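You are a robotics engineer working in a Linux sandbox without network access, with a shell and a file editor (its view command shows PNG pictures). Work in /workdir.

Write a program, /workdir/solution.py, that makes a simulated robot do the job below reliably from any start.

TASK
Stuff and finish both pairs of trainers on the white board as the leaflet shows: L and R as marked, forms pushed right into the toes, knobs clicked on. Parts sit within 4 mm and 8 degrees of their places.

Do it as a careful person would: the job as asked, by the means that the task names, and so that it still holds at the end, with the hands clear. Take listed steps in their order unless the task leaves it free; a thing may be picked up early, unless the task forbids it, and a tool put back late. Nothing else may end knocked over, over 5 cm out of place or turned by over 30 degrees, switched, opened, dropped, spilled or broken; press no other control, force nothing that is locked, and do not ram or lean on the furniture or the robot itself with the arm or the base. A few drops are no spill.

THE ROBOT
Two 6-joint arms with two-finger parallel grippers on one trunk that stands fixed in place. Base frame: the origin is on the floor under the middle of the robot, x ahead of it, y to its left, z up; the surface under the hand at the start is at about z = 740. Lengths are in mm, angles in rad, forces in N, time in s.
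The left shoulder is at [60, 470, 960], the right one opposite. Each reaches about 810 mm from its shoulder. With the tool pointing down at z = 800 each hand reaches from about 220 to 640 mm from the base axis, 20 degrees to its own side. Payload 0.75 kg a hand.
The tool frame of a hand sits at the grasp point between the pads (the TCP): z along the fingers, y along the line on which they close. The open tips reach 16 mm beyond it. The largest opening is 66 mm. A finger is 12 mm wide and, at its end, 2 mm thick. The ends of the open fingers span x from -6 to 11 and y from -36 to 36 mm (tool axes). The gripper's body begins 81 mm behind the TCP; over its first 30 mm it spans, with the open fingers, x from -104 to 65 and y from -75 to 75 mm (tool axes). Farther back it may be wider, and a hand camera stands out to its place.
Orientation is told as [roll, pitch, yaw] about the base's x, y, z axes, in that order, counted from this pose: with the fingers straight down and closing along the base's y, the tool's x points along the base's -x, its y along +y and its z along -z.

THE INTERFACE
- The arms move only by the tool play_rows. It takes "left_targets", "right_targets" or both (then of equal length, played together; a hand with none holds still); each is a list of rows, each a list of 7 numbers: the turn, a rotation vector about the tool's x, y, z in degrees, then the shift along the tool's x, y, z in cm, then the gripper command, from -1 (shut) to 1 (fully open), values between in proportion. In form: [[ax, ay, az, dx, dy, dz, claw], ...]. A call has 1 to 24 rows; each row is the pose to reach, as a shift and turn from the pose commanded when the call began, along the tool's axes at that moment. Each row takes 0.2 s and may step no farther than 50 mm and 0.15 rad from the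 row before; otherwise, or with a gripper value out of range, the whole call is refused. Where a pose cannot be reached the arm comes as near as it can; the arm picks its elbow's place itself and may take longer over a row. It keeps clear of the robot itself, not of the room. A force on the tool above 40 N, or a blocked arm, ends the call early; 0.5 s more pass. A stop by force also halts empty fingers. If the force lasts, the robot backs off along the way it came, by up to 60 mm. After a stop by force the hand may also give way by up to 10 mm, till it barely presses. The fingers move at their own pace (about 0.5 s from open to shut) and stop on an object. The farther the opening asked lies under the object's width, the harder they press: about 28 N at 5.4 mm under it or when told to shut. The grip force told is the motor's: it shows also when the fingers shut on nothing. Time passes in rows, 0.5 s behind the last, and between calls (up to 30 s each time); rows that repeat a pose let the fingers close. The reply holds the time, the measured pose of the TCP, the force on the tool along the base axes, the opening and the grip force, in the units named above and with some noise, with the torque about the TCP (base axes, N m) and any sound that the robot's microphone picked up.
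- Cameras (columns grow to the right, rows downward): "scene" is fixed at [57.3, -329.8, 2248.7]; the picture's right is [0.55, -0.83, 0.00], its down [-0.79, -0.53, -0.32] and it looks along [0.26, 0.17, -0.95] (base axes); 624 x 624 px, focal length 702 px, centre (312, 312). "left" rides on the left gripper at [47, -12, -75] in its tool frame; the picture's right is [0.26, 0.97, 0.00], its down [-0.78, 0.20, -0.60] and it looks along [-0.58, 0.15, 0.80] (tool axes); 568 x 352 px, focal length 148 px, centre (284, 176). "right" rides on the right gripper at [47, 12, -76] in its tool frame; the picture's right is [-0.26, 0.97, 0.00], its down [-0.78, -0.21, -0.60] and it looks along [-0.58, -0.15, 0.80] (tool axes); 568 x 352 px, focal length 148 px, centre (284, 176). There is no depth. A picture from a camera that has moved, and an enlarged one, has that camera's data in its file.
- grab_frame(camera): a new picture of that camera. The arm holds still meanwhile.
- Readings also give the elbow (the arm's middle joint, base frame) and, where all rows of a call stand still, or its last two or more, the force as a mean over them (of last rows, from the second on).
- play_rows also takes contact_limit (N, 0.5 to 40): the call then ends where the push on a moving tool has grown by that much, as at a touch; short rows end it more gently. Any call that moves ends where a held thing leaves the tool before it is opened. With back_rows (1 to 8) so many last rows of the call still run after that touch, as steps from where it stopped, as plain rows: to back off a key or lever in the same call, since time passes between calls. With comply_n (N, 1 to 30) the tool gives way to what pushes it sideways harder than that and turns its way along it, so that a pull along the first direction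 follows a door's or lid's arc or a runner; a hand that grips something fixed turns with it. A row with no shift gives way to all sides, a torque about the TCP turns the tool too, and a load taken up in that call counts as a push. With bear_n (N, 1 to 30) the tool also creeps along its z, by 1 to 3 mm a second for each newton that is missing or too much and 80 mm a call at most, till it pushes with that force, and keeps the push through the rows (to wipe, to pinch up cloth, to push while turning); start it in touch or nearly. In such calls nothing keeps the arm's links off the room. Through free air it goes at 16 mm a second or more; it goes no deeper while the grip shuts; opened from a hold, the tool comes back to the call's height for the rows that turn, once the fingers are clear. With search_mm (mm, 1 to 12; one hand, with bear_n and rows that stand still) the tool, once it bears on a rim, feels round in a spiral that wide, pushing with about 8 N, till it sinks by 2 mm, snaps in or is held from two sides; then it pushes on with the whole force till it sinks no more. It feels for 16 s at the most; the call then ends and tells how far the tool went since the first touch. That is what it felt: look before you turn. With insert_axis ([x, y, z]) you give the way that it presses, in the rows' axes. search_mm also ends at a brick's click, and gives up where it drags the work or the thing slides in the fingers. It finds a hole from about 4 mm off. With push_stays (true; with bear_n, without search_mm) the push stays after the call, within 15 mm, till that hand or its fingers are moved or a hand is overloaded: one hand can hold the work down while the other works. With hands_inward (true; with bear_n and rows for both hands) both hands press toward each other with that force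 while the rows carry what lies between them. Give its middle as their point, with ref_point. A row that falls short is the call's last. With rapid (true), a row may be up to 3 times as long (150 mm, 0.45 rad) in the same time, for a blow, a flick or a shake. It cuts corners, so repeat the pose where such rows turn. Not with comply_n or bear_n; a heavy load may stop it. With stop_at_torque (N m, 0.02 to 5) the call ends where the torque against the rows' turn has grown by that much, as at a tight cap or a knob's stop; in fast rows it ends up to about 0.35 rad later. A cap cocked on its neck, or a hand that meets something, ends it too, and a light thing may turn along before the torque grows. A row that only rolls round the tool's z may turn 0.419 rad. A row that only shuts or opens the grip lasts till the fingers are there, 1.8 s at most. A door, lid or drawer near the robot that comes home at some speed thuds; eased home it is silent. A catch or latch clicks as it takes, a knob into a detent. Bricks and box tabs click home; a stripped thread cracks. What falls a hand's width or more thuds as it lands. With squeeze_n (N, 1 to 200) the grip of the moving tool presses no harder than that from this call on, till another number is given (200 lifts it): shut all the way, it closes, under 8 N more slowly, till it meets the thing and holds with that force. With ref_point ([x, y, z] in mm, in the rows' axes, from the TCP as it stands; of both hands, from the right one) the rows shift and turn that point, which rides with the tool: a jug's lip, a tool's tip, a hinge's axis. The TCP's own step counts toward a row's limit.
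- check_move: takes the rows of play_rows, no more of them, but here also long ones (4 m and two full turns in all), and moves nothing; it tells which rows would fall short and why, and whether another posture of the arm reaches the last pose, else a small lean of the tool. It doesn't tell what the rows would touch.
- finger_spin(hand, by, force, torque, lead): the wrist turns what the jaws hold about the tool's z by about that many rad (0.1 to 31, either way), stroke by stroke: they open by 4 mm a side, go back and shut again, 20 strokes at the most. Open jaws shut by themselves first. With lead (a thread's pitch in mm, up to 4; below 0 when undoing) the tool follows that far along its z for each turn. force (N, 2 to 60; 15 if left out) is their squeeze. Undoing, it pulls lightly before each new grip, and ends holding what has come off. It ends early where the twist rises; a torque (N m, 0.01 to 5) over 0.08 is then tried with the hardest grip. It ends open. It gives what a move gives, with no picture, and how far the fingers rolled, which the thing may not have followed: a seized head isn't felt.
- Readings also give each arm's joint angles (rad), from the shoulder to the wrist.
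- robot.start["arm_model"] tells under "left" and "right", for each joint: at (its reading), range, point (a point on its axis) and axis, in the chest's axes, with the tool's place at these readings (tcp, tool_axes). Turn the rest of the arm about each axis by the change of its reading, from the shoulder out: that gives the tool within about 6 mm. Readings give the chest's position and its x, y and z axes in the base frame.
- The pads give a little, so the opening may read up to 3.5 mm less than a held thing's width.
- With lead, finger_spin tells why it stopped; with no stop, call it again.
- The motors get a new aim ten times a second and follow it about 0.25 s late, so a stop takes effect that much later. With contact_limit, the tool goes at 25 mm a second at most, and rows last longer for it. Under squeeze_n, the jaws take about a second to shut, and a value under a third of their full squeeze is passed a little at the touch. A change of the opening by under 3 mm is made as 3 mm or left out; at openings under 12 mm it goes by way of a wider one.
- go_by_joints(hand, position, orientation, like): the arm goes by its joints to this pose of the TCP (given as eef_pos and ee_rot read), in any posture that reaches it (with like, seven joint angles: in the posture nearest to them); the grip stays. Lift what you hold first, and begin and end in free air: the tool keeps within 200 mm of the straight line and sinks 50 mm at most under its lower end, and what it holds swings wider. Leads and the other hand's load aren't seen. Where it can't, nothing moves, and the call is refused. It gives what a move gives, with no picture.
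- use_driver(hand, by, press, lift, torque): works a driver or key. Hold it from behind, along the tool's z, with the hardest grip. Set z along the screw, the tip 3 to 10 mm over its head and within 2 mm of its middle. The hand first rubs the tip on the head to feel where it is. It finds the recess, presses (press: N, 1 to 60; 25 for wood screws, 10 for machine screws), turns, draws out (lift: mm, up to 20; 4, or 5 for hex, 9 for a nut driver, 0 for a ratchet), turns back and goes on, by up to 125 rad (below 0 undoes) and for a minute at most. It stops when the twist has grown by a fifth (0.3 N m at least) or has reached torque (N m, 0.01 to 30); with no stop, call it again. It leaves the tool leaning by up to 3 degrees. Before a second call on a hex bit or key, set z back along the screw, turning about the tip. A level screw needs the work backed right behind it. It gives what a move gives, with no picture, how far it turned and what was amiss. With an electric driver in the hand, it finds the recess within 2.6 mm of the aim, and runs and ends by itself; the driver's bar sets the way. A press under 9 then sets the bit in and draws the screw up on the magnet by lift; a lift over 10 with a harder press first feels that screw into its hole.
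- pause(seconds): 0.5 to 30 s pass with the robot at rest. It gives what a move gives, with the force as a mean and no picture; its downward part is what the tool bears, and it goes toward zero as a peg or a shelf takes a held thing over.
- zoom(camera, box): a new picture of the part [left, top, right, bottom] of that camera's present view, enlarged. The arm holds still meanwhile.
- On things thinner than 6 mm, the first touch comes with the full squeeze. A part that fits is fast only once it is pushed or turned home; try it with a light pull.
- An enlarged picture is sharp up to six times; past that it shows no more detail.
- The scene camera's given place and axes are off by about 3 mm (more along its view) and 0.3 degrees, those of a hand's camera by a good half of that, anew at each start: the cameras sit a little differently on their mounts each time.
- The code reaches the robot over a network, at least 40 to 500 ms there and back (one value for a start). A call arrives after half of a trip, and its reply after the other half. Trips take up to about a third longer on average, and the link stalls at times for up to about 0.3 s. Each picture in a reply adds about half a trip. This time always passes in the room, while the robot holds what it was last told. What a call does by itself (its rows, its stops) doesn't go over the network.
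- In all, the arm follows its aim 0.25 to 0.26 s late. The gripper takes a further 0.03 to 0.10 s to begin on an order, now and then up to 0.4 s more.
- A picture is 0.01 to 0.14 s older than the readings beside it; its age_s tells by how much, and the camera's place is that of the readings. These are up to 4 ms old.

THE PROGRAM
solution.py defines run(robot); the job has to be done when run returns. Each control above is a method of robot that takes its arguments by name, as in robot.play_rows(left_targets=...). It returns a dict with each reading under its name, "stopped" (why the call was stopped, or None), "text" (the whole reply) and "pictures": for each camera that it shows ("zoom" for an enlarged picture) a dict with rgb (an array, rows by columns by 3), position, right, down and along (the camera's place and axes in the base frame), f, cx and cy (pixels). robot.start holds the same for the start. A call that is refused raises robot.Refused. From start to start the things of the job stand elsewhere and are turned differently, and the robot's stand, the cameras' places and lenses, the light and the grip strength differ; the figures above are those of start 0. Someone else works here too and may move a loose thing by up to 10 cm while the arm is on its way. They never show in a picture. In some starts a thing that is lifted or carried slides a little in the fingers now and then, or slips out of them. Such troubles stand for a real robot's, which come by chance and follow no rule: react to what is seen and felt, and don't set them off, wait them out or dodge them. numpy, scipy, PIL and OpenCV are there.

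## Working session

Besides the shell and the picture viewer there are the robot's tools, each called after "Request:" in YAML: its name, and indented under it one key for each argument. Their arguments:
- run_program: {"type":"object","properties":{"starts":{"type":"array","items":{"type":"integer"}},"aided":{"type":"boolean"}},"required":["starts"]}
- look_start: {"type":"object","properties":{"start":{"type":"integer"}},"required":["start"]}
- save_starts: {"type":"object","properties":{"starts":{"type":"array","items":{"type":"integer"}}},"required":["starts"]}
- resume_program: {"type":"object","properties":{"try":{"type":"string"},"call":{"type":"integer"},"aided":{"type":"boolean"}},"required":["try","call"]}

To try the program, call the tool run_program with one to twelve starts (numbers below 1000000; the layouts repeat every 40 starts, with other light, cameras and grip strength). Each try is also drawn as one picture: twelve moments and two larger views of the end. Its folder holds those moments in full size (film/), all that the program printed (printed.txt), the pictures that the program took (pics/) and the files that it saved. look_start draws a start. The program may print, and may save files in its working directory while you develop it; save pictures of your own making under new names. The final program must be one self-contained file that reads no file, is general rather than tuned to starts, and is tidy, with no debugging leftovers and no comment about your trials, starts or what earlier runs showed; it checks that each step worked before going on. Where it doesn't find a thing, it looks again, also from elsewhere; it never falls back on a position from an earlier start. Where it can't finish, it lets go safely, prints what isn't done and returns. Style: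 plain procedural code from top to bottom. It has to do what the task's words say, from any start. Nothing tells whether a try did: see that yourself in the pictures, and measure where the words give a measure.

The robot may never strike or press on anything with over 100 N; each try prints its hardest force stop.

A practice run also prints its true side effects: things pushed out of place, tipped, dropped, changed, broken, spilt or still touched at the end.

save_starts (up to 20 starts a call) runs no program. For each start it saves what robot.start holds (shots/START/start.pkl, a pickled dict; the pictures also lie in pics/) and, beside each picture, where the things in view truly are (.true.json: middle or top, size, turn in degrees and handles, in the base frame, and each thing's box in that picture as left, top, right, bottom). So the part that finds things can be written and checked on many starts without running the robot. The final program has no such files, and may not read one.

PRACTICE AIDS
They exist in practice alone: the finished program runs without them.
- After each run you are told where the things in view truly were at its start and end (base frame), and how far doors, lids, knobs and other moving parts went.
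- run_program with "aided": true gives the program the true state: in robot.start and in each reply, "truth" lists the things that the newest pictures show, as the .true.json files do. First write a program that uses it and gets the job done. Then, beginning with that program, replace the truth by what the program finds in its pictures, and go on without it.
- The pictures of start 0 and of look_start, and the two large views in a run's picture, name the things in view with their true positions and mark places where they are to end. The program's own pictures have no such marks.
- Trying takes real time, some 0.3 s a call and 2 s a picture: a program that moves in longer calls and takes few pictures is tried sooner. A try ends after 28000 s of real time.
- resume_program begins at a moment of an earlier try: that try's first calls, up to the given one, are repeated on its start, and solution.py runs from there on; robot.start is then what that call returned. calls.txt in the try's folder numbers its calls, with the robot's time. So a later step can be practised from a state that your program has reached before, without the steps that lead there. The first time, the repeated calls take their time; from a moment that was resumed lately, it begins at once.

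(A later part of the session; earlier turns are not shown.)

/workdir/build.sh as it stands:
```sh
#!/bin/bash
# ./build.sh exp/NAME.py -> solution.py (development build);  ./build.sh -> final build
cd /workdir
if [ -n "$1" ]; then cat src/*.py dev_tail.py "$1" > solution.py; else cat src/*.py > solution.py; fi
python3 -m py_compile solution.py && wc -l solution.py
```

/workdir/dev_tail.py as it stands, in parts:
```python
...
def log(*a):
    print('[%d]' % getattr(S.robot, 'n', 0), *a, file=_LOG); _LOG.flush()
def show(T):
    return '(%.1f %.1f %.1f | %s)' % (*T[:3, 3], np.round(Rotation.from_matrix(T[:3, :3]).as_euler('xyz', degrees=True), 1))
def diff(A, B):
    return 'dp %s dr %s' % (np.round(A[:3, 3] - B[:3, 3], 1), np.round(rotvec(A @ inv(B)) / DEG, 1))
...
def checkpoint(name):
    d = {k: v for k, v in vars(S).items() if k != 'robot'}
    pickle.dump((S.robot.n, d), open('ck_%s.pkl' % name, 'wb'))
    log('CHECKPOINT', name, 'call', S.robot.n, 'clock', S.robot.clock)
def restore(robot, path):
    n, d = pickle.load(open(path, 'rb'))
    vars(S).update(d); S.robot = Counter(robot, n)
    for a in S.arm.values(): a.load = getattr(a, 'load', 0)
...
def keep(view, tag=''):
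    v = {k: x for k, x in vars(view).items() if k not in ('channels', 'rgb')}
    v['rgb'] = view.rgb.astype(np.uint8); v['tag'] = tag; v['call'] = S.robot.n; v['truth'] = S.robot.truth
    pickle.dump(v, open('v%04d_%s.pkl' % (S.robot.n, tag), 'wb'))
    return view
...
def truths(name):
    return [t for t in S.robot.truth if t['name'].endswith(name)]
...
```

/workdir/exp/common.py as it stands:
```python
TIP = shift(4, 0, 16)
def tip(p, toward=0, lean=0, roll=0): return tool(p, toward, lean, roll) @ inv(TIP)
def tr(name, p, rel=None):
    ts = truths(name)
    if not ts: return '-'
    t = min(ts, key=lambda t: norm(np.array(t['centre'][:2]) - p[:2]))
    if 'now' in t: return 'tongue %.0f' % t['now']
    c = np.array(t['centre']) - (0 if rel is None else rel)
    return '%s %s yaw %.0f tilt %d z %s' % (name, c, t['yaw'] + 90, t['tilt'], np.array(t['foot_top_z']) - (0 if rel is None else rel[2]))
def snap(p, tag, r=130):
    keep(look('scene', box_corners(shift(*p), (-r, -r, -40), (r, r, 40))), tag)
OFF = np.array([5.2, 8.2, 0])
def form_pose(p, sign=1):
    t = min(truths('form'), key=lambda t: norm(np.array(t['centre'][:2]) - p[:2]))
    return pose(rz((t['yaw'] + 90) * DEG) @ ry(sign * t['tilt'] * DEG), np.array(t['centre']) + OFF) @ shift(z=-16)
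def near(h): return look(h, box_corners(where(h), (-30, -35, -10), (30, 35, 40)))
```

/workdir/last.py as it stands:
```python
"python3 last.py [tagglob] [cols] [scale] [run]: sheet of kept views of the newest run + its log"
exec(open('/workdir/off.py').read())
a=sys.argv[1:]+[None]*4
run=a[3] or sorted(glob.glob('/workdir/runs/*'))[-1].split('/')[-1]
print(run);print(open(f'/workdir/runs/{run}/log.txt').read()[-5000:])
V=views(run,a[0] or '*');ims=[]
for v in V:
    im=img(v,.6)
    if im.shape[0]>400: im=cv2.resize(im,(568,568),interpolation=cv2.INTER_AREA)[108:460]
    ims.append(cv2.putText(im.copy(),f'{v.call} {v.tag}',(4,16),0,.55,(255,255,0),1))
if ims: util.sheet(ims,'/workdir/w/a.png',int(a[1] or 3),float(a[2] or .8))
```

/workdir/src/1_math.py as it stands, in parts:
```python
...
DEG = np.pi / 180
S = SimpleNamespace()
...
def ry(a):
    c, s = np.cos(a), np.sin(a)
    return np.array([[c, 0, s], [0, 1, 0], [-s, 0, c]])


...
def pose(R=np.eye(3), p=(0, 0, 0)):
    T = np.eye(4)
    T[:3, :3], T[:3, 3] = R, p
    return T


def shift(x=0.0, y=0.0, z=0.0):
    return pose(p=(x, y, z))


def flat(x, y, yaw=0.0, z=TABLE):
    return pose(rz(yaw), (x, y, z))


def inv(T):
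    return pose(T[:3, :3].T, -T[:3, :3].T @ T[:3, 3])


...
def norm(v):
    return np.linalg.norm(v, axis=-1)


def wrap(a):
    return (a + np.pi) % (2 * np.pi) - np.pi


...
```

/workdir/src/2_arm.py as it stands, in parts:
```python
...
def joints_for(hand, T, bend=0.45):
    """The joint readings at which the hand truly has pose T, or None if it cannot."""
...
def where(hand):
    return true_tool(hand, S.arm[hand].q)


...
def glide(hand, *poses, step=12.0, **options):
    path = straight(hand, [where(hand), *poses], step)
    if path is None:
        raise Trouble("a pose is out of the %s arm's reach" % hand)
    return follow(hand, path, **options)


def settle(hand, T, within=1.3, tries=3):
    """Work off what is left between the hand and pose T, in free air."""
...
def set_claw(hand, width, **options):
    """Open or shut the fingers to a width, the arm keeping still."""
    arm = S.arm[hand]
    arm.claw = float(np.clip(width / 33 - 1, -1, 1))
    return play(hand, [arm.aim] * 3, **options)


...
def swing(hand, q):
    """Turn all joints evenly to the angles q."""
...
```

View /workdir/start0/pics/000_scene.png

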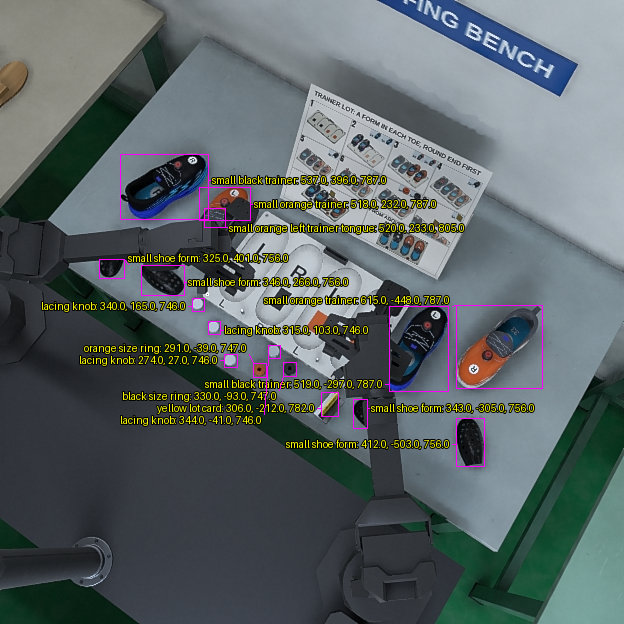

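```bash
cd /workdir && ls runs w pics shots/0 start0/pics; cat util.py; cat shots/0/*.true.json | head -c 3000; ls shots/0/pics
```

```text
pics:

runs:
002_start0
003_start0
004_start16
004_start4
005_start6
006_start4
006_start9
007_start0
007_start12
007_start4
007_start7
008_start0
009_start0
010_start0
011_start0
011_start1
011_start8
012_start0
013_start0
014_start0
015_start0

shots/0:
pics
start.pkl

start0/pics:
000_left.json
000_left.png
000_right.json
000_right.png
000_scene.json
000_scene.png

w:
F0.pkl
a.png
all0.png
all1.png
b.png
boards.pkl
fingers.pkl
fit4.png
fit9.png
fits.pkl
formhull.pkl
leaf2.png
leaf3.png
leaf4.png
leaf5.png
sc.pkl
shoeviews.pkl
shoeviews2.pkl
views.pkl
import json, numpy as np, cv2
from PIL import Image
def load(path):
    path=path[:-4] if path.endswith('.png') else path
    c=json.load(open(path+'.json'))
    c={k:(np.array(v,float) if isinstance(v,list) else v) for k,v in c.items()}
    c['rgb']=np.array(Image.open(path+'.png').convert('RGB'))
    return c
def proj(c,P):
    P=np.asarray(P,float); d=P-c['position']
    z=d@c['along']
    return np.stack([c['cx']+c['f']*(d@c['right'])/z, c['cy']+c['f']*(d@c['down'])/z],-1)
def ray(c,uv):
    uv=np.asarray(uv,float)
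    return c['along']+((uv[...,0:1]-c['cx'])/c['f'])*c['right']+((uv[...,1:2]-c['cy'])/c['f'])*c['down']
def onz(c,uv,z):
    d=ray(c,uv); t=(z-c['position'][2])/d[...,2:3]
    return c['position']+t*d
def ortho(c,x0,x1,y0,y1,z,res=1.0):
    xs=np.arange(x1,x0,-res); ys=np.arange(y1,y0,-res)
    X,Y=np.meshgrid(xs,ys,indexing='ij')
    uv=proj(c,np.stack([X,Y,np.full_like(X,z)],-1)).astype(np.float32)-0.5
    return cv2.remap(c['rgb'],uv[...,0],uv[...,1],cv2.INTER_CUBIC)
def save(im,p): Image.fromarray(np.ascontiguousarray(im)).save(p)
import glob
def sheet(paths,out,n=2,scale=1.0,gamma=1.0):
    ims=[np.array(Image.open(p).convert('RGB')) if isinstance(p,str) else p for p in paths]
    if scale!=1: ims=[cv2.resize(i,None,fx=scale,fy=scale,interpolation=cv2.INTER_AREA if scale<1 else cv2.INTER_CUBIC) for i in ims]
    H=max(i.shape[0] for i in ims);W=max(i.shape[1] for i in ims)
    m=(len(ims)+n-1)//n
    o=np.zeros((H*m,W*n,3),np.uint8)
    for k,i in enumerate(ims): o[k//n*H:k//n*H+i.shape[0],k%n*W:k%n*W+i.shape[1]]=i
    if gamma!=1: o=(255*(o/255.)**gamma).astype(np.uint8)
    save(o,out)
def mosaic(cs,x0,x1,y0,y1,z,res):
    xs=np.arange(x1,x0,-res); ys=np.arange(y1,y0,-res)
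    X,Y=np.meshgrid(xs,ys,indexing='ij'); out=np.zeros(X.shape+(3,),np.uint8); best=np.zeros(X.shape)
    for c in cs:
        uv=proj(c,np.stack([X,Y,np.full_like(X,z)],-1)).astype(np.float32)-0.5
        H,W=c['rgb'].shape[:2]
        m=np.minimum(np.minimum(uv[...,0],W-uv[...,0]),np.minimum(uv[...,1],H-uv[...,1]))
        im=cv2.remap(c['rgb'],uv[...,0],uv[...,1],cv2.INTER_CUBIC); k=m>best; out[k]=im[k]; best[k]=m[k]
    return out
def grid(im,x1,y1,res,step=20,col=(255,255,0)):
    im=im.copy();H,W=im.shape[:2]
    for x in np.arange(np.floor(x1/step)*step,x1-H*res,-step):
        r=min(H-1,int(round((x1-x)/res))); im[r,::4]=col; cv2.putText(im,'%g'%x,(0,r-2),0,0.38,col,1)
    for y in np.arange(np.floor(y1/step)*step,y1-W*res,-step):
        r=min(W-1,int(round((y1-y)/res))); im[::4,r]=col; cv2.putText(im,'%g'%y,(r+1,10),0,0.38,col,1)
    return im
000_left.json
000_left.png
000_left.true.json
000_right.json
000_right.png
000_right.true.json
000_scene.json
000_scene.png
000_scene.true.jsoncat: 'shots/0/*.true.json': No such file or directory
```

View /workdir/w/leaf3.png

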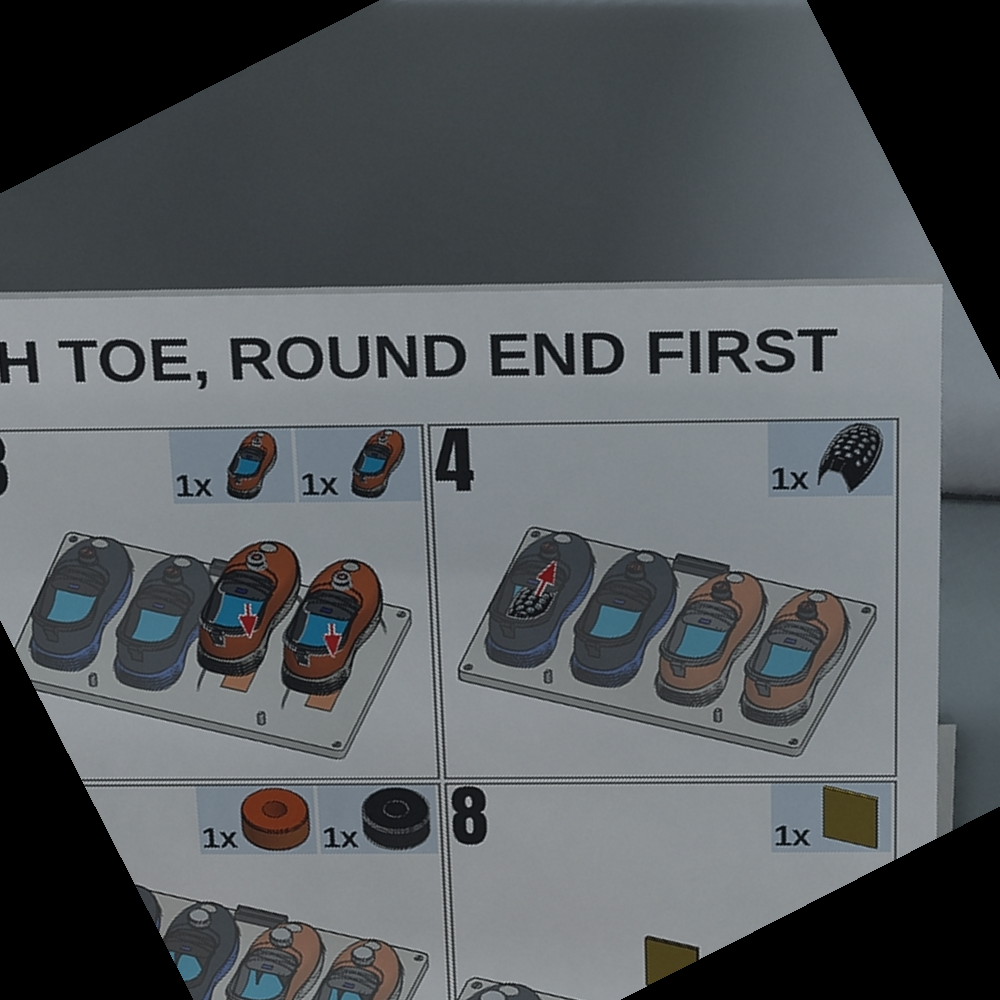

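```bash
cd /workdir && python3 last.py '*' 3 0.8 013_start0 | tail -30; cat shots/0/pics/000_scene.true.json | head -c 2500
```

```text
013_start0
[67] dp [-0.4 -0.2  0.8] dr [-0.  -0.2 -0.1]
[67] dp [-0.4 -0.2  0.8] dr [-0.  -0.2 -0.1]
[68] width 51.0
[70] form [344. 255. 884.] yaw 269 tilt 0 z [868. 900.] 51.0
[72] CHECKPOINT over call 72 clock 125.9
[74] (-34, 62, 45) None dp [ 0.2 -0.1  0.9] dr [ 0.2 -0.1  0.5] [ 19.2 -15.6  -1.3] 51.0 
    form [-49.   0. 100.] yaw -2 tilt 45 z [ 52. 148.] want [-58.75   0.   109.38] [ 0.  0. 47.] yaw 1 tilt tongue -20
[76] (-28, 48, 42) None dp [-0.4  0.3  0.2] dr [0.1 0.1 0.1] [ 16.1 -14.5  -1.7] 51.0 
    form [-45.   0.  84.] yaw -2 tilt 42 z [ 38. 131.] want [-55.19   0.    94.02] [ 0.  0. 47.] yaw 1 tilt tongue -39
[78] (-20, 42, 38) None dp [-1.6 -1.8  4.2] dr [-0.4 -0.2 -0.3] [ 10.3 -11.5  -1.2] 51.0 
    form [-41.  -3.  82.] yaw -3 tilt 37 z [ 37. 126.] want [-50.34   0.    86.01] [ 7. -2. 47.] yaw 2 tilt tongue -40
[80] (-8, 41, 35) None dp [-10.1  -5.1   4.2] dr [-0.2  1.2 -0.9] [-10.2   2.5  13.6] 51.0 
    form [-40.  -6.  80.] yaw -3 tilt 35 z [ 37. 123.] want [-40.6    0.    83.36] [ 9. -3. 47.] yaw 3 tilt tongue -40
[82] (4, 41, 34) stopped in row 7 (left hand): the force on the tool passed its limit at 40 N (the readings are from after the stop); the commanded pose is now the measured one dp [-8.8 -6.1  8. ] dr [-0.5  0.9 -0.8] [12.3 -8.7  2. ] 39.1 
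    form [-45.  -5.  82.] yaw 1 tilt 20 z [ 49. 114.] want [-29.33   0.    82.78] [ 8. -2. 49.] yaw 2 tilt tongue -36
[82] CHECKPOINT in call 82 clock 134.8
[85] form [-50.  -5.  88.] yaw -1 tilt 4 z [ 68. 108.] trainer [ 9. -2. 47.] yaw 2 tilt 0 z [ 0. 94.] tongue -2
[85] CHECKPOINT out call 85 clock 139.5

{"time_s": 0.0, "things": [{"name": "small black trainer", "centre": [519.0, -297.0, 787.0], "size": [81.0, 222.0, 94.0], "yaw": -91.0, "tilt": 0, "foot_top_z": [740.0, 834.0], "box": [389, 306, 448, 391]}, {"name": "small shoe form", "centre": [325.0, 401.0, 756.0], "size": [57.0, 102.0, 32.0], "yaw": 115.0, "tilt": 0, "foot_top_z": [740.0, 772.0], "box": [99, 259, 124, 278]}, {"name": "small black trainer", "centre": [537.0, 396.0, 787.0], "size": [81.0, 222.0, 94.0], "yaw": -108.0, "tilt": 0, "foot_top_z": [740.0, 834.0], "box": [120, 154, 208, 219]}, {"name": "small shoe form", "centre": [346.0, 266.0, 756.0], "size": [57.0, 102.0, 32.0], "yaw": -178.0, "tilt": 0, "foot_top_z": [740.0, 772.0], "box": [141, 265, 184, 295]}, {"name": "small orange trainer", "centre": [518.0, 232.0, 787.0], "size": [81.0, 222.0, 94.0], "yaw": -83.0, "tilt": 0, "foot_top_z": [740.0, 834.0], "box": [199, 187, 250, 220]}, {"name": "small shoe form", "centre": [343.0, -305.0, 756.0], "size": [57.0, 102.0, 32.0], "yaw": -3.0, "tilt": 0, "foot_top_z": [740.0, 772.0], "box": [353, 399, 367, 428]}, {"name": "small orange trainer", "centre": [615.0, -448.0, 787.0], "size": [81.0, 222.0, 94.0], "yaw": 75.0, "tilt": 0, "foot_top_z": [740.0, 834.0], "box": [456, 305, 542, 388]}, {"name": "small shoe form", "centre": [412.0, -503.0, 756.0], "size": [57.0, 102.0, 32.0], "yaw": -51.0, "tilt": 0, "foot_top_z": [740.0, 772.0], "box": [456, 418, 484, 466]}, {"name": "black size ring", "centre": [330.0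, -93.0, 747.0], "size": [27.0, 26.0, 14.0], "yaw": 17.0, "tilt": 0, "foot_top_z": [740.0, 754.0], "box": [283, 362, 296, 376]}, {"name": "orange size ring", "centre": [291.0, -39.0, 747.0], "size": [27.0, 26.0, 14.0], "yaw": -9.0, "tilt": 0, "foot_top_z": [740.0, 754.0], "box": [253, 363, 266, 377]}, {"name": "yellow lot card", "centre": [306.0, -212.0, 782.0], "size": [50.0, 3.0, 75.0], "yaw": -7.0, "tilt": 0, "foot_top_z": [745.0, 820.0], "box": [321, 392, 338, 416]}, {"name": "lacing knob", "centre": [340.0, 165.0, 746.0], "size": [27.0, 27.0, 12.0], "yaw": -17.0, "tilt": 0, "foot_top_z": [740.0, 751.0], "box": [192, 298, 204, 311]}, {"name": "lacing knob", "centre": [315.0, 103.0, 746.0], "size": [27.0, 27.0, 12.0], "yaw": -178.0, "tilt": 0, "foot_top_z": [740.0, 751.0], "box": [208, 321, 220, 334]}, {"name": "lacing knob", "centre": [274.0, 27.0, 746.0], "size": [27.0, 27.0, 12.0], "yaw": -160.0, "tilt": 0, "foot_top_z": [740.0, 751.0], "box": [224, 354, 237, 367]}, {"name": "lacing knob
```

View /workdir/w/a.png

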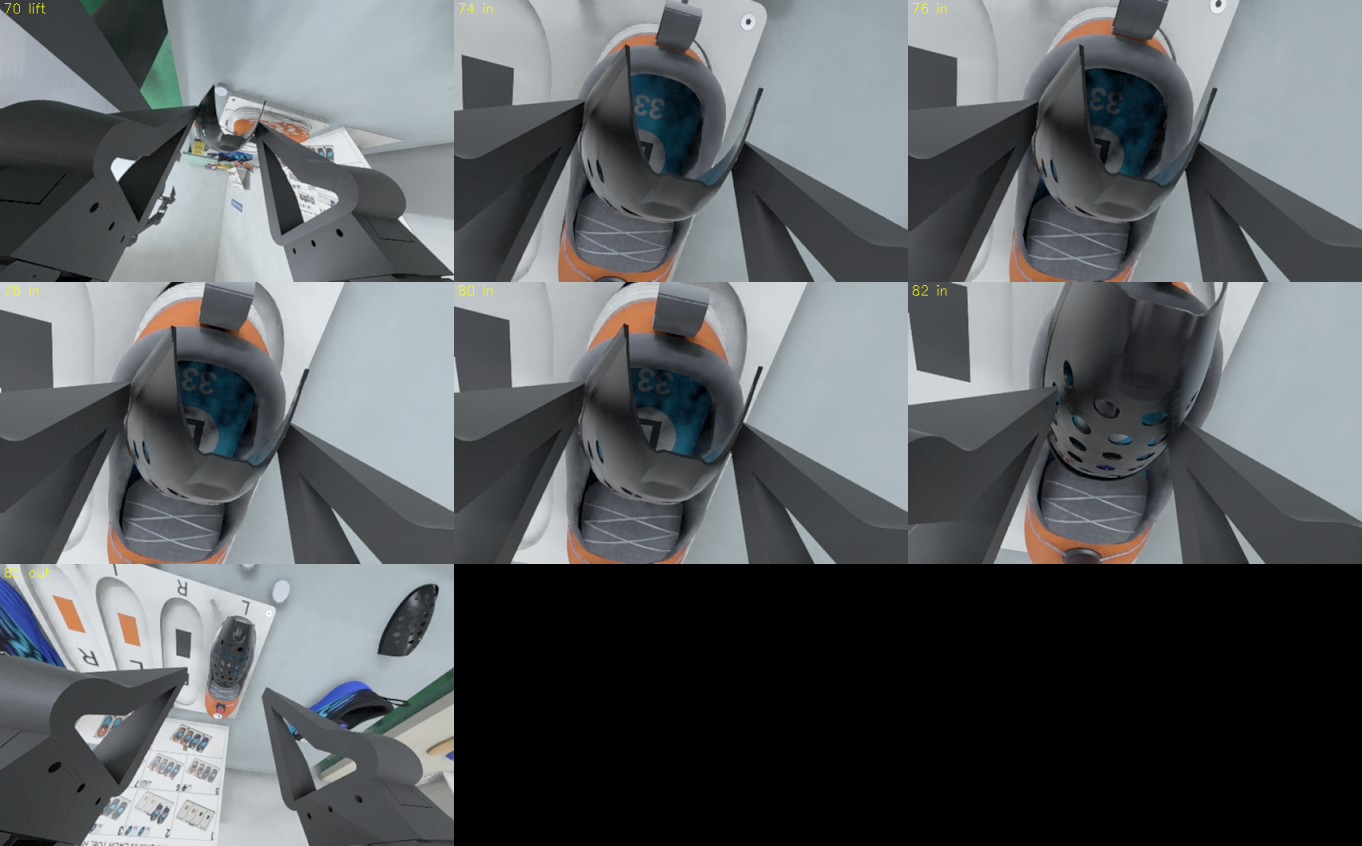

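```bash
cd /workdir && cat >> exp/common.py <<'EOF'
def state(O):
    t = truths('form'); s = truths('trainer')
    out = ''
    if t:
        t = min(t, key=lambda t: norm(np.array(t['centre'][:2]) - O[:2])); c = np.array(t['centre']) - O
        th = t['tilt'] * DEG
        out += 'form c %s yaw %.0f tilt %d  origin (%.0f,%.0f) z %s' % (c, wrap((t['yaw'] + 90) * DEG) / DEG, t['tilt'], c[0] - 16 * np.sin(th), c[2] - 16 * np.cos(th), np.array(t['foot_top_z']) - O[2])
    if s:
        s = min(s, key=lambda t: norm(np.array(t['centre'][:2]) - O[:2]))
        out += ' | shoe %s yaw %.0f tilt %d' % (np.array(s['centre']) - O - [0, 0, 47], wrap((s['yaw'] + 90) * DEG) / DEG, s['tilt'])
    return out + ' | ' + tr('tongue', O)
EOF
cat > exp/e9.py <<'EOF'
def experiment(robot):
    restore(robot, '/workdir/runs/009_start0/ck_shoe.pkl')
    h = 'left'; arm = S.arm[h]
    F = flat(350.5, 273.6, -88.2 * DEG)
    B = S.board @ flat(2, 149.5, 0, 8); O = np.array([489, 114, 748.])
    G = F @ tip([5, 0, 7], 0, 40 * DEG)
    arm.claw = 1
    swing(h, joints_for(h, shift(z=110) @ G))
    glide(h, shift(z=35) @ G)
    glide(h, G, step=6); settle(h, G); log(diff(where(h), G))
    set_claw(h, 0, squeeze_n=200)
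    keep(near(h), 'shut'); log(tr('form', F[:3, 3]), arm.width)
    glide(h, shift(z=130) @ G)
    held = inv(G) @ F
    def at(x, z, th): return B @ pose(ry(th * DEG), [x, 0, z]) @ inv(held)
    swing(h, joints_for(h, at(-68, 160, 45)))
    glide(h, at(-68, 125, 45))
    keep(near(h), 'over'); new = inv(where(h)) @ form_pose(O); log('moved in hand', show(inv(held) @ new))
    checkpoint('over')
    for s in ((-68, 92, 45), (-58, 78, 45), (-45, 72, 40), (-35, 70, 35), (-25, 70, 35), (-15, 70, 35)):
        st = glide(h, at(*s), step=4)
        keep(near(h), 'in'); log(s, st, diff(where(h), at(*s)), arm.width, '\n   ', state(O))
        if st or norm(where(h)[:3, 3] - at(*s)[:3, 3]) > 6: break
    checkpoint('in')
    set_claw(h, 66)
    keep(near(h), 'open'); log(state(O))
    glide(h, shift(z=70) @ where(h), step=6)
    keep(near(h), 'out'); log(state(O))
    checkpoint('out')
EOF
cat exp/common.py exp/e9.py > /tmp/e.py; ./build.sh /tmp/e.py
cat > x.sh <<'EOF'
#!/bin/bash
# ./x.sh NAME : development build of exp/common.py + exp/NAME.py
cd /workdir; cat exp/common.py exp/$1.py > /tmp/e.py; ./build.sh /tmp/e.py
EOF
chmod +x x.sh
```

```text
733 solution.py
```

Request:
resume_program:
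  try: "009_start0"
  call: 64
  aided: true

```text
start 0: the program ran to its end; ended at 141 s after 25 calls; force stops 0; side effects: none; picture: runs/016_start0/film.png
truly, at the start (base frame, mm): small black trainer middle [519.0, -297.0, 787.0], turned -91.0 degrees; small shoe form middle [325.0, 401.0, 756.0], turned 115.0 degrees; small black trainer middle [537.0, 396.0, 787.0], turned -108.0 degrees; small shoe form middle [346.0, 266.0, 756.0], turned -178.0 degrees; small orange trainer middle [518.0, 232.0, 787.0], turned -83.0 degrees; small shoe form middle [343.0, -305.0, 756.0], turned -3.0 degrees; small orange trainer middle [615.0, -448.0, 787.0], turned 75.0 degrees; small shoe form middle [412.0, -503.0, 756.0], turned -51.0 degrees; black size ring middle [330.0, -93.0, 747.0], turned 17.0 degrees; orange size ring middle [291.0, -39.0, 747.0], turned -9.0 degrees; yellow lot card middle [306.0, -212.0, 782.0], turned -7.0 degrees; lacing knob middle [340.0, 165.0, 746.0], turned -17.0 degrees; lacing knob middle [315.0, 103.0, 746.0], turned -178.0 degrees; lacing knob middle [274.0, 27.0, 746.0], turned -160.0 degrees; lacing knob middle [344.0, -41.0, 746.0], turned 88.0 degrees; small orange left trainer tongue middle [520.0, 233.0, 805.0], turned to 0.0 degrees (shut -40.0, open 75.0)
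truly, at the end (base frame, mm): small black trainer middle [519.0, -297.0, 787.0], turned -91.0 degrees; small shoe form middle [325.0, 401.0, 756.0], turned 115.0 degrees; small black trainer middle [537.0, 396.0, 787.0], turned -108.0 degrees; small shoe form middle [455.0, 114.0, 783.0], turned -90.0 degrees; small orange trainer middle [491.0, 113.0, 795.0], turned -89.0 degrees; small shoe form middle [343.0, -305.0, 756.0], turned -3.0 degrees; small orange trainer middle [615.0, -448.0, 787.0], turned 75.0 degrees; small shoe form middle [412.0, -503.0, 756.0], turned -51.0 degrees; black size ring middle [330.0, -93.0, 747.0], turned 17.0 degrees; orange size ring middle [291.0, -39.0, 747.0], turned -9.0 degrees; yellow lot card middle [306.0, -212.0, 782.0], turned -7.0 degrees; lacing knob middle [340.0, 165.0, 746.0], turned -17.0 degrees; lacing knob middle [315.0, 103.0, 746.0], turned -178.0 degrees; lacing knob middle [274.0, 27.0, 746.0], turned -160.0 degrees; lacing knob middle [344.0, -41.0, 746.0], turned 88.0 degrees; small orange left trainer tongue middle [493.0, 114.0, 812.0], turned to -0.1 degrees (shut -40.0, open 75.0)
truly, parts that move: small orange left trainer tongue turns from -40 (shut) to 75 (open) degrees: 0 at the start, -0.1 to 51.5 on the way, -0.1 at the end
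```

```bash
cd /workdir && python3 last.py '*' 4 0.6
```

```text
016_start0
[67] dp [-0.5 -0.1  1. ] dr [ 0.1 -0.   0. ]
[69] form [346. 266. 756.] yaw -88 tilt 0 z [740. 772.] 54.7
[73] moved in hand (1.0 0.7 -0.6 | [ 0.2  0.1 -0.6])
[73] CHECKPOINT over call 73 clock 125.9
[75] (-68, 92, 45) None dp [ 0.7 -0.3 -0.5] dr [ 0.3 -0.1  0.7] 54.7 
    form c [-56.   0. 102.] yaw 1 tilt 45  origin (-67,91) z [ 55. 149.] | shoe [0. 0. 0.] yaw 1 tilt 0 | tongue 0
[77] (-58, 78, 45) None dp [-0.5  0.5 -0.8] dr [-0.1  0.1  0.4] 54.7 
    form c [-47.   1.  88.] yaw 0 tilt 45  origin (-58,77) z [ 40. 135.] | shoe [0. 0. 0.] yaw 1 tilt 0 | tongue 0
[79] (-45, 72, 40) None dp [-1.   1.2 -0.2] dr [ 0.2  0.  -0.1] 54.7 
    form c [-36.   1.  83.] yaw 0 tilt 40  origin (-46,71) z [ 38. 128.] | shoe [0. 0. 0.] yaw 1 tilt 0 | tongue 15
[81] (-35, 70, 35) None dp [-1.   0.8 -0.4] dr [0.2 0.3 0. ] 54.7 
    form c [-27.   1.  82.] yaw 0 tilt 35  origin (-36,69) z [ 40. 124.] | shoe [ 2. -1.  0.] yaw 1 tilt 0 | tongue 23
[83] (-25, 70, 35) None dp [-1.2  0.8 -0.7] dr [0.1 0.  0.7] 54.7 
    form c [-17.   1.  82.] yaw 1 tilt 35  origin (-26,69) z [ 39. 124.] | shoe [ 2. -1.  0.] yaw 1 tilt 0 | tongue 36
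[85] (-15, 70, 35) None dp [-1.2  0.4 -0.9] dr [0.2 0.3 0.3] 54.7 
    form c [-7.  1. 82.] yaw 0 tilt 35  origin (-16,69) z [ 39. 124.] | shoe [ 2. -1.  0.] yaw 1 tilt 1 | tongue 52
[85] CHECKPOINT in call 85 clock 136.6
[87] form c [-34.   0.  35.] yaw 0 tilt 0  origin (-34,19) z [19. 50.] | shoe [ 2. -1.  0.] yaw 1 tilt 0 | tongue -0
[89] form c [-34.   0.  35.] yaw 0 tilt 0  origin (-34,19) z [19. 50.] | shoe [ 2. -1.  0.] yaw 1 tilt 0 | tongue -0
[89] CHECKPOINT out call 89 clock 141.3
```

View /workdir/w/a.png

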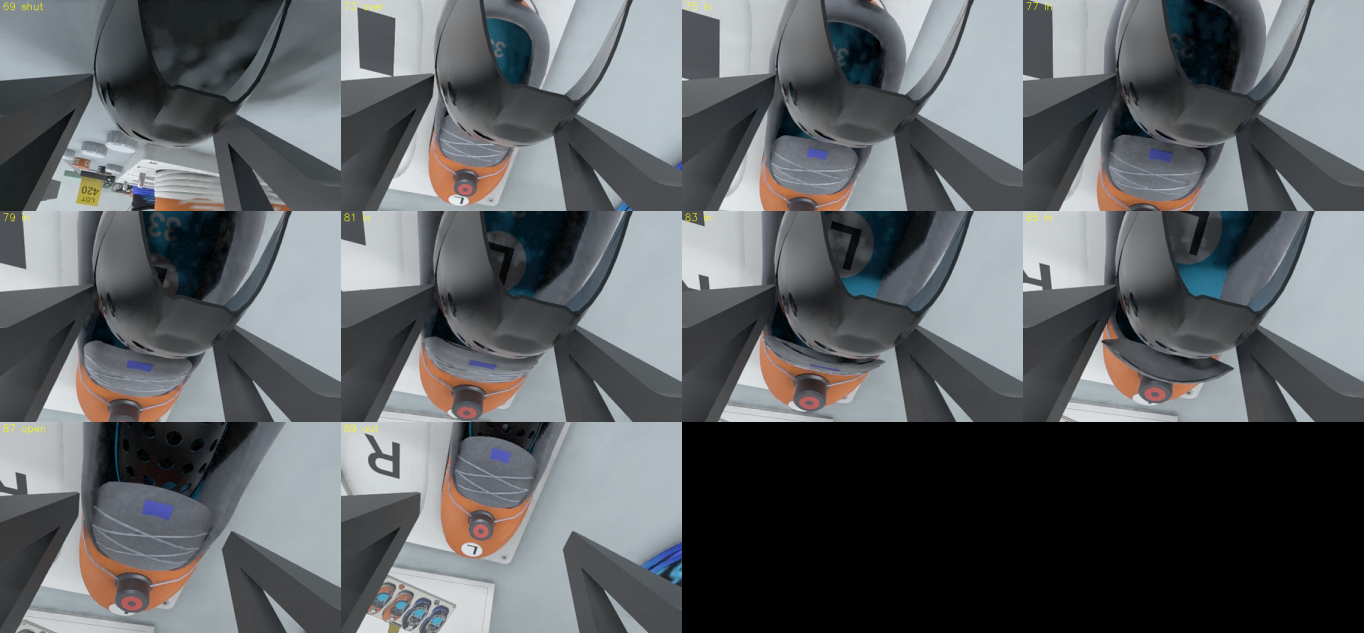

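```bash
cd /workdir
cat > exp/e10.py <<'EOF'
def experiment(robot):
    restore(robot, '/workdir/runs/016_start0/ck_out.pkl')
    h = 'left'; arm = S.arm[h]
    B = S.board @ flat(4, 149, 0, 8); O = np.array([491, 113, 748.])
    set_claw(h, 0)
    def at(x, z, L): return B @ tip([x, 0, z], 0, L * DEG)
    glide(h, at(-60, 90, 12))
    for s in ((-60, 56, 12), (-60, 47, 12), (-50, 47, 12), (-40, 47, 12), (-40, 60, 12)):
        st = glide(h, at(*s), step=3)
        keep(near(h), 'in'); log(s, st, diff(where(h), at(*s)), arm.force, '\n   ', state(O))
        if st or norm(where(h)[:3, 3] - at(*s)[:3, 3]) > 10: break
    checkpoint('drag')
EOF
./x.sh e10
```

```text
716 solution.py
```

Request:
resume_program:
  try: "016_start0"
  call: 89
  aided: true

```text
start 0: the program ran to its end; ended at 155 s after 12 calls; force stops 0; side effects: none; picture: runs/017_start0/film.png
truly, at the start (base frame, mm): small black trainer middle [519.0, -297.0, 787.0], turned -91.0 degrees; small shoe form middle [325.0, 401.0, 756.0], turned 115.0 degrees; small black trainer middle [537.0, 396.0, 787.0], turned -108.0 degrees; small shoe form middle [346.0, 266.0, 756.0], turned -178.0 degrees; small orange trainer middle [518.0, 232.0, 787.0], turned -83.0 degrees; small shoe form middle [343.0, -305.0, 756.0], turned -3.0 degrees; small orange trainer middle [615.0, -448.0, 787.0], turned 75.0 degrees; small shoe form middle [412.0, -503.0, 756.0], turned -51.0 degrees; black size ring middle [330.0, -93.0, 747.0], turned 17.0 degrees; orange size ring middle [291.0, -39.0, 747.0], turned -9.0 degrees; yellow lot card middle [306.0, -212.0, 782.0], turned -7.0 degrees; lacing knob middle [340.0, 165.0, 746.0], turned -17.0 degrees; lacing knob middle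 [315.0, 103.0, 746.0], turned -178.0 degrees; lacing knob middle [274.0, 27.0, 746.0], turned -160.0 degrees; lacing knob middle [344.0, -41.0, 746.0], turned 88.0 degrees; small orange left trainer tongue middle [520.0, 233.0, 805.0], turned to 0.0 degrees (shut -40.0, open 75.0)
truly, at the end (base frame, mm): small black trainer middle [519.0, -297.0, 787.0], turned -91.0 degrees; small shoe form middle [325.0, 401.0, 756.0], turned 115.0 degrees; small black trainer middle [537.0, 396.0, 787.0], turned -108.0 degrees; small shoe form middle [459.0, 114.0, 783.0], turned -90.0 degrees; small orange trainer middle [491.0, 113.0, 795.0], turned -89.0 degrees; small shoe form middle [343.0, -305.0, 756.0], turned -3.0 degrees; small orange trainer middle [615.0, -448.0, 787.0], turned 75.0 degrees; small shoe form middle [412.0, -503.0, 756.0], turned -51.0 degrees; black size ring middle [330.0, -93.0, 747.0], turned 17.0 degrees; orange size ring middle [291.0, -39.0, 747.0], turned -9.0 degrees; yellow lot card middle [306.0, -212.0, 782.0], turned -7.0 degrees; lacing knob middle [340.0, 165.0, 746.0], turned -17.0 degrees; lacing knob middle [315.0, 103.0, 746.0], turned -178.0 degrees; lacing knob middle [274.0, 27.0, 746.0], turned -160.0 degrees; lacing knob middle [344.0, -41.0, 746.0], turned 88.0 degrees; small orange left trainer tongue middle [493.0, 114.0, 812.0], turned to -0.0 degrees (shut -40.0, open 75.0)
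truly, parts that move: small orange left trainer tongue turns from -40 (shut) to 75 (open) degrees: 0 at the start, -0.1 to 51.5 on the way, -0 at the end
```

```bash
cd /workdir && python3 last.py '*' 3 0.6
```

```text
017_start0
[93] (-60, 56, 12) None dp [-0.5 -1.4  1.1] dr [ 0.   0.1 -0.5] [ 2.8 -3.2  5.6] 
    form c [-36.   1.  35.] yaw 0 tilt 0  origin (-36,19) z [19. 50.] | shoe [0. 0. 0.] yaw 1 tilt 0 | tongue -0
[95] (-60, 47, 12) None dp [ 0.1 -1.9  4.2] dr [-0.1 -0.1 -0.6] [ 3.2 -5.4 14.5] 
    form c [-36.   1.  34.] yaw 0 tilt 0  origin (-36,18) z [19. 50.] | shoe [0. 0. 0.] yaw 1 tilt 0 | tongue -0
[97] (-50, 47, 12) None dp [-2.  -2.6  4.5] dr [-0.2 -0.1  0.2] [-13.9  10.8   7.6] 
    form c [-34.   1.  35.] yaw 0 tilt 0  origin (-34,19) z [19. 50.] | shoe [0. 0. 0.] yaw 1 tilt 0 | tongue -0
[99] (-40, 47, 12) None dp [-0.4 -2.3  3. ] dr [-0.3 -0.2  0.5] [-13.1  11.9   3. ] 
    form c [-32.   1.  35.] yaw 0 tilt 0  origin (-32,19) z [19. 50.] | shoe [0. 0. 0.] yaw 1 tilt 0 | tongue -0
[101] (-40, 60, 12) None dp [ 1.  -1.   1.8] dr [-0.4 -0.   0.1] [ 4.9 -5.3 -6.2] 
    form c [-32.   1.  35.] yaw 0 tilt 0  origin (-32,19) z [19. 50.] | shoe [0. 0. 0.] yaw 1 tilt 0 | tongue -0
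[101] CHECKPOINT drag call 101 clock 155.1
```

```bash
cd /workdir && cat exp/e8.py; cat runs/015_start0/log.txt runs/014_start0/log.txt; cat runs/010_start0/log.txt | head -30;  cat runs/012_start0/log.txt | head -30
```

```text
TIP = shift(4, 0, 16)
def tip(p, toward=0, lean=0, roll=0): return tool(p, toward, lean, roll) @ inv(TIP)
def tr(name, p, rel=None):
    ts = truths(name)
    if not ts: return '-'
    t = min(ts, key=lambda t: norm(np.array(t['centre'][:2]) - p[:2]))
    if 'now' in t: return 'tongue %.0f' % t['now']
    c = np.array(t['centre']) - (0 if rel is None else rel)
    return '%s %s yaw %.0f tilt %d z %s' % (name, c, t['yaw'] + 90, t['tilt'], np.array(t['foot_top_z']) - (0 if rel is None else rel[2]))
def snap(p, tag, r=130):
    keep(look('scene', box_corners(shift(*p), (-r, -r, -40), (r, r, 40))), tag)
OFF = np.array([5.2, 8.2, 0])
def form_pose(p, sign=1):
    t = min(truths('form'), key=lambda t: norm(np.array(t['centre'][:2]) - p[:2]))
    return pose(rz((t['yaw'] + 90) * DEG) @ ry(sign * t['tilt'] * DEG), np.array(t['centre']) + OFF) @ shift(z=-16)
def near(h): return look(h, box_corners(where(h), (-30, -35, -10), (30, 35, 40)))
def experiment(robot):
    restore(robot, '/workdir/runs/009_start0/ck_shoe.pkl')
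    h = 'left'; arm = S.arm[h]
    F = flat(350.5, 273.6, -88.2 * DEG)
    first = True
    for xg, zg, lam in ((2, 3.5, 35), (12, 3.5, 35), (2, 9, 35), (-10, 3.5, 35), (-22, 9, 35), (-34, 9, 35)):
        G = F @ tip([xg, 0, zg], 0, lam * DEG)
        arm.claw = 1
        if first: swing(h, joints_for(h, shift(z=110) @ G))
        first = False
        glide(h, shift(z=45) @ G, G, step=8); settle(h, G); log(xg, zg, lam, diff(where(h), G))
        w0 = 2 * np.interp(xg, [-51, -40, -25, -10, 5, 20], [17.6, 20.9, 25.2, 27.4, 27.5, 25.9]) - (zg > 6) * 3
        for w in (w0 + 3, w0, w0 - 3.1, w0 - 6.2, w0 - 9.3):
            set_claw(h, w); f = S.robot.last[h + '_grip_force']
            near(h); N = form_pose(F[:3, 3]); log('   ask %.1f' % w, arm.width, f, show(inv(F) @ N))
            if norm(N[:3, 3] - F[:3, 3]) > 8: break
        set_claw(h, 66); glide(h, shift(z=45) @ G); near(h)
        N = form_pose(F[:3, 3]); F = flat(*N[:2, 3], heading(N))
[69] 2 3.5 35 dp [ 1.2 -0.1  0.9] dr [-0.3 -0.4  0.5]
[71]    ask 58.0 58.1 1.0 (-0.6 0.7 0.0 | [0.  0.  0.2])
[73]    ask 55.0 56.1 8.1 (-0.6 -0.3 0.0 | [0.  0.  0.2])
[75]    ask 51.9 55.8 16.7 (-0.6 -0.3 0.0 | [0.  0.  0.2])
[77]    ask 48.8 55.4 27.2 (-0.6 -0.3 0.0 | [ 0.   0.  -0.8])
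[79]    ask 45.7 55.4 27.6 (-0.6 -0.3 0.0 | [ 0.   0.  -0.8])
[83] 12 3.5 35 dp [-1.  -0.2  0.7] dr [-0.2 -0.4 -0.3]
[85]    ask 56.5 56.8 0.0 (0.0 0.0 0.0 | [0. 0. 0.])
[87]    ask 53.5 54.4 6.2 (0.0 0.0 0.0 | [0. 0. 0.])
[89]    ask 50.4 54.1 18.3 (0.0 0.0 0.0 | [0. 0. 0.])
[91]    ask 47.3 53.7 27.6 (0.0 1.0 0.0 | [0. 0. 0.])
[93]    ask 44.2 53.7 26.8 (0.0 1.0 0.0 | [0. 0. 0.])
[97] 2 9 35 dp [0.5 0.1 0.2] dr [-0.1 -0.1  0. ]
[99]    ask 55.0 56.1 3.2 (0.0 2.0 0.0 | [0. 0. 0.])
[101]    ask 52.0 55.4 17.7 (0.0 2.0 0.0 | [0. 0. 0.])
[103]    ask 48.9 55.1 27.3 (0.1 3.0 0.0 | [0. 0. 0.])
[105]    ask 45.8 55.1 26.8 (0.1 3.0 0.0 | [0. 0. 0.])
[107]    ask 42.7 55.1 28.0 (0.1 3.0 0.0 | [0. 0. 0.])
[111] -10 3.5 35 dp [ 1.  -0.2  0.9] dr [ 0.2 -0.1 -0. ]
[113]    ask 57.8 59.2 3.4 (0.0 0.0 0.0 | [0. 0. 0.])
[115]    ask 54.8 55.8 1.3 (4.0 0.9 0.0 | [0. 0. 0.])
[117]    ask 51.7 50.3 1.3 (27.0 1.5 0.0 | [0. 0. 0.])
[121] -22 9 35 dp [0.5 0.9 0.3] dr [ 0.3 -0.2 -0. ]
[123]    ask 51.3 51.0 0.1 (1.0 1.0 0.0 | [ 0.  0. -1.])
[125]    ask 48.3 47.9 0.0 (11.0 -1.2 0.0 | [ 0.  0. -7.])
[129] -34 9 35 dp [-0.   1.1  0.1] dr [ 0.1  0.2 -0.3]
[131]    ask 45.2 44.9 0.0 (-0.1 1.0 0.0 | [ 0.  0. -1.])
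[133]    ask 42.2 42.2 0.1 (5.9 1.6 0.0 | [ 0.  0. -1.])
[135]    ask 39.1 39.1 0.0 (9.0 0.9 0.0 | [ 0.  0. -3.])
[67] dp [-0.5  0.3  0.9] dr [-0.  -0.1  0.1]
[68] form [346. 266. 756.] yaw -88 tilt 0 z [740. 772.] 66.0
[70] form [345. 214. 756.] yaw 270 tilt 0 z [740. 772.] 0.0
[72] form [345. 214. 756.] yaw 270 tilt 0 z [740. 772.] 0.0
[75] moved in hand (46.6 101.2 -145.0 | [ 44.7   0.5 -90.8])
[75] CHECKPOINT over call 75 clock 128.3
Traceback (most recent call last):
  File "solution.py", line 673, in run
    experiment(robot)
    ~~~~~~~~~~^^^^^^^
  File "solution.py", line 716, in experiment
    st = glide(h, at(*s), step=4)
  File "solution.py", line 263, in glide
    raise Trouble("a pose is out of the %s arm's reach" % hand)
<run_path>.Trouble: a pose is out of the left arm's reach

[73] dp [ 1.5 -1.2  2.3] dr [-0.2  0.   0.3]
[74] width 37.7
[75] form [347. 263. 756.] yaw -89 tilt 0 z [740. 772.]
[77] form [345. 267. 884.] yaw -89 tilt 1 z [867. 900.] 37.7
[83] CHECKPOINT over call 83 clock 137.0
[85] (-36, 60, 50) None dp [-0.   0.5 -7.3] dr [0.7 0.6 0.1] [ 1.  -0.2  4.9] 37.7 
    form [-58.   1.  98.] yaw -1 tilt 52 z [ 48. 148.] trainer [ 0.  0. 47.] yaw 1 tilt 0 z [ 0. 94.] tongue 0
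[87] (-30, 45, 50) stopped in row 4 (left hand): the held thing left the tool; the commanded pose is now the measured one dp [ 0.3  3.  -9. ] dr [1.  0.8 0.8] [ 1.4 -1.2  0.5] 0.0 
    form [-42.   1.  65.] yaw 3 tilt 43 z [ 18. 112.] trainer [-1.  0. 47.] yaw 0 tilt 0 z [ 0. 94.] tongue 0
[89] (-22, 35, 50) None dp [-3.5 -2.2 -0.3] dr [-0.   0.3 -0.6] [-10.    5.4   7.8] 0.0 
    form [-39.  -1.  66.] yaw -3 tilt 46 z [ 16. 115.] trainer [ 0.  0. 47.] yaw 0 tilt 0 z [ 0. 94.] tongue 0
[92] (-12, 31, 45) None dp [-0.2 -3.5  8.6] dr [-0.8 -0.2  0.1] [ 11.9 -11.9   3.2] 0.0 
    form [-34.  -2.  67.] yaw -5 tilt 50 z [ 16. 119.] trainer [ 0.  0. 47.] yaw 0 tilt 0 z [ 0. 94.] tongue 2
[94] (0, 30, 38) None dp [-0.  -5.1 15.6] dr [-1.4 -0.7 -0.1] [  8.2 -10.4   6.6] 0.0 
    form [-32.  -3.  68.] yaw -7 tilt 52 z [ 15. 121.] trainer [ 0.  0. 47.] yaw 0 tilt 0 z [ 0. 94.] tongue 6
[97] (12, 29, 30) None dp [-2.3 -7.7  5.3] dr [-0.6 -0.5 -0.4] [ 1.7 -7.6 17.4] 0.0 
    form [-29.  -4.  68.] yaw -8 tilt 56 z [ 13. 123.] trainer [ 0.  0. 47.] yaw 0 tilt 0 z [ 0. 94.] tongue 13
[99] (24, 28, 22) None dp [ -3.7 -10.2  11.4] dr [-0.9 -0.8 -0.8] [-4.9 -4.9 22. ] 0.0 
    form [-26.  -6.  68.] yaw -12 tilt 57 z [ 12. 125.] trainer [ 1.  0. 47.] yaw 0 tilt 0 z [ 0. 94.] tongue 17
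[67] dp [2.7 0.3 7.2] dr [-0.3  0.   0.9]
[70] dp [ 5.  -0.2  6.8] dr [-0.4 -1.2  1.2]
[71] width 42.5
[73] form [324. 235. 756.] yaw 229 tilt 0 z [740. 772.] 0.0
[78] CHECKPOINT over call 78 clock 131.9
[80] (-36, 60, 48) None dp [-3.2  0.3 -3.7] dr [ 0.2  0.1 -0.9] [ 3.6 -3.1  4.8] 0.0 
    form [-165.  121.    8.] yaw 229 tilt 0 z [-8. 24.] want [-58.24   0.   108.61] [ 0.  0. 47.] yaw 1 tilt tongue 0
[82] (-32, 48, 48) None dp [-3.9 -1.  -4. ] dr [-0.1  0.1 -0.9] [-12.3  10.7  -0.3] 0.0 
    form [-165.  121.    8.] yaw 229 tilt 0 z [-8. 24.] want [-54.24   0.    96.61] [ 0.  0. 47.] yaw 1 tilt tongue 0
[84] (-26, 40, 46) None dp [-2.1  1.3 -4.2] dr [-0.1  0.2 -0.7] [ 3.1 -3.4  5.3] 0.0 
    form [-165.  121.    8.] yaw 229 tilt 0 z [-8. 24.] want [-49.92   0.    87.8 ] [ 0.  0. 47.] yaw 1 tilt tongue 0
[86] (-18, 34, 43) None dp [-4.3  0.2 -6.8] dr [ 0.1  0.3 -1.4] [ 3.3 -3.6  5. ] 0.0 
    form [-165.  121.    8.] yaw 229 tilt 0 z [-8. 24.] want [-44.39   0.    80.48] [ 0.  0. 47.] yaw 1 tilt tongue 0
[88] (-8, 30, 40) None dp [-4.3 -0.2 -5.1] dr [ 0.1  0.4 -0.5] [-1.   0.7  4.3] 0.0 
    form [-165.  121.    8.] yaw 229 tilt 0 z [-8. 24.] want [-36.78   0.    75.04] [ 0.  0. 47.] yaw 1 tilt tongue 0
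[90] (4, 28, 35) None dp [-3.7 -0.  -4.1] dr [-0.   0.2 -0.6] [ 13.  -13.8  -2.8] 0.0 
    form [-165.  121.    8.] yaw 229 tilt 0 z [-8. 24.] want [-28.6    0.    70.36] [ 0.  0. 47.] yaw 1 tilt tongue 0
[92] (16, 27, 32) None dp [-0.5 -1.5 -0.4] dr [-0.4 -0.  -0.1] [-4.   4.6  4.7] 0.0 
    form [-165.  121.    8.] yaw 229 tilt 0 z [-8. 24.] want [-18.77   0.    67.59] [ 0.  0. 47.] yaw 1 tilt tongue 0
[94] (28, 26, 29) None dp [-3.3 -0.7 -3.2] dr [-0.1  0.1 -0.3] [ 2.8 -1.9  5.2] 0.0 
    form [-165.  121.    8.] yaw 229 tilt 0 z [-8. 24.] want [-8.85  0.   64.72] [ 0.  0. 47.] yaw 1 tilt tongue 0
[96] (40, 25, 26) None dp [-1.7 -0.9 -1.9] dr [-0.1  0.1 -0.2] [-5.3  6.5  3.4] 0.0 
    form [-165.  121.    8.] yaw 229 tilt 0 z [-8. 24.] want [ 1.18  0.   61.74] [ 0.  0. 47.] yaw 1 tilt tongue 0
[96] CHECKPOINT in call 96 clock 145.9
[99] form [-165.  121.    8.] yaw 229 tilt 0 z [-8. 24.] trainer [ 0.  0. 47.] yaw 1 tilt 0 z [ 0. 94.] tongue 0
[99] CHECKPOINT out call 99 clock 150.3
```

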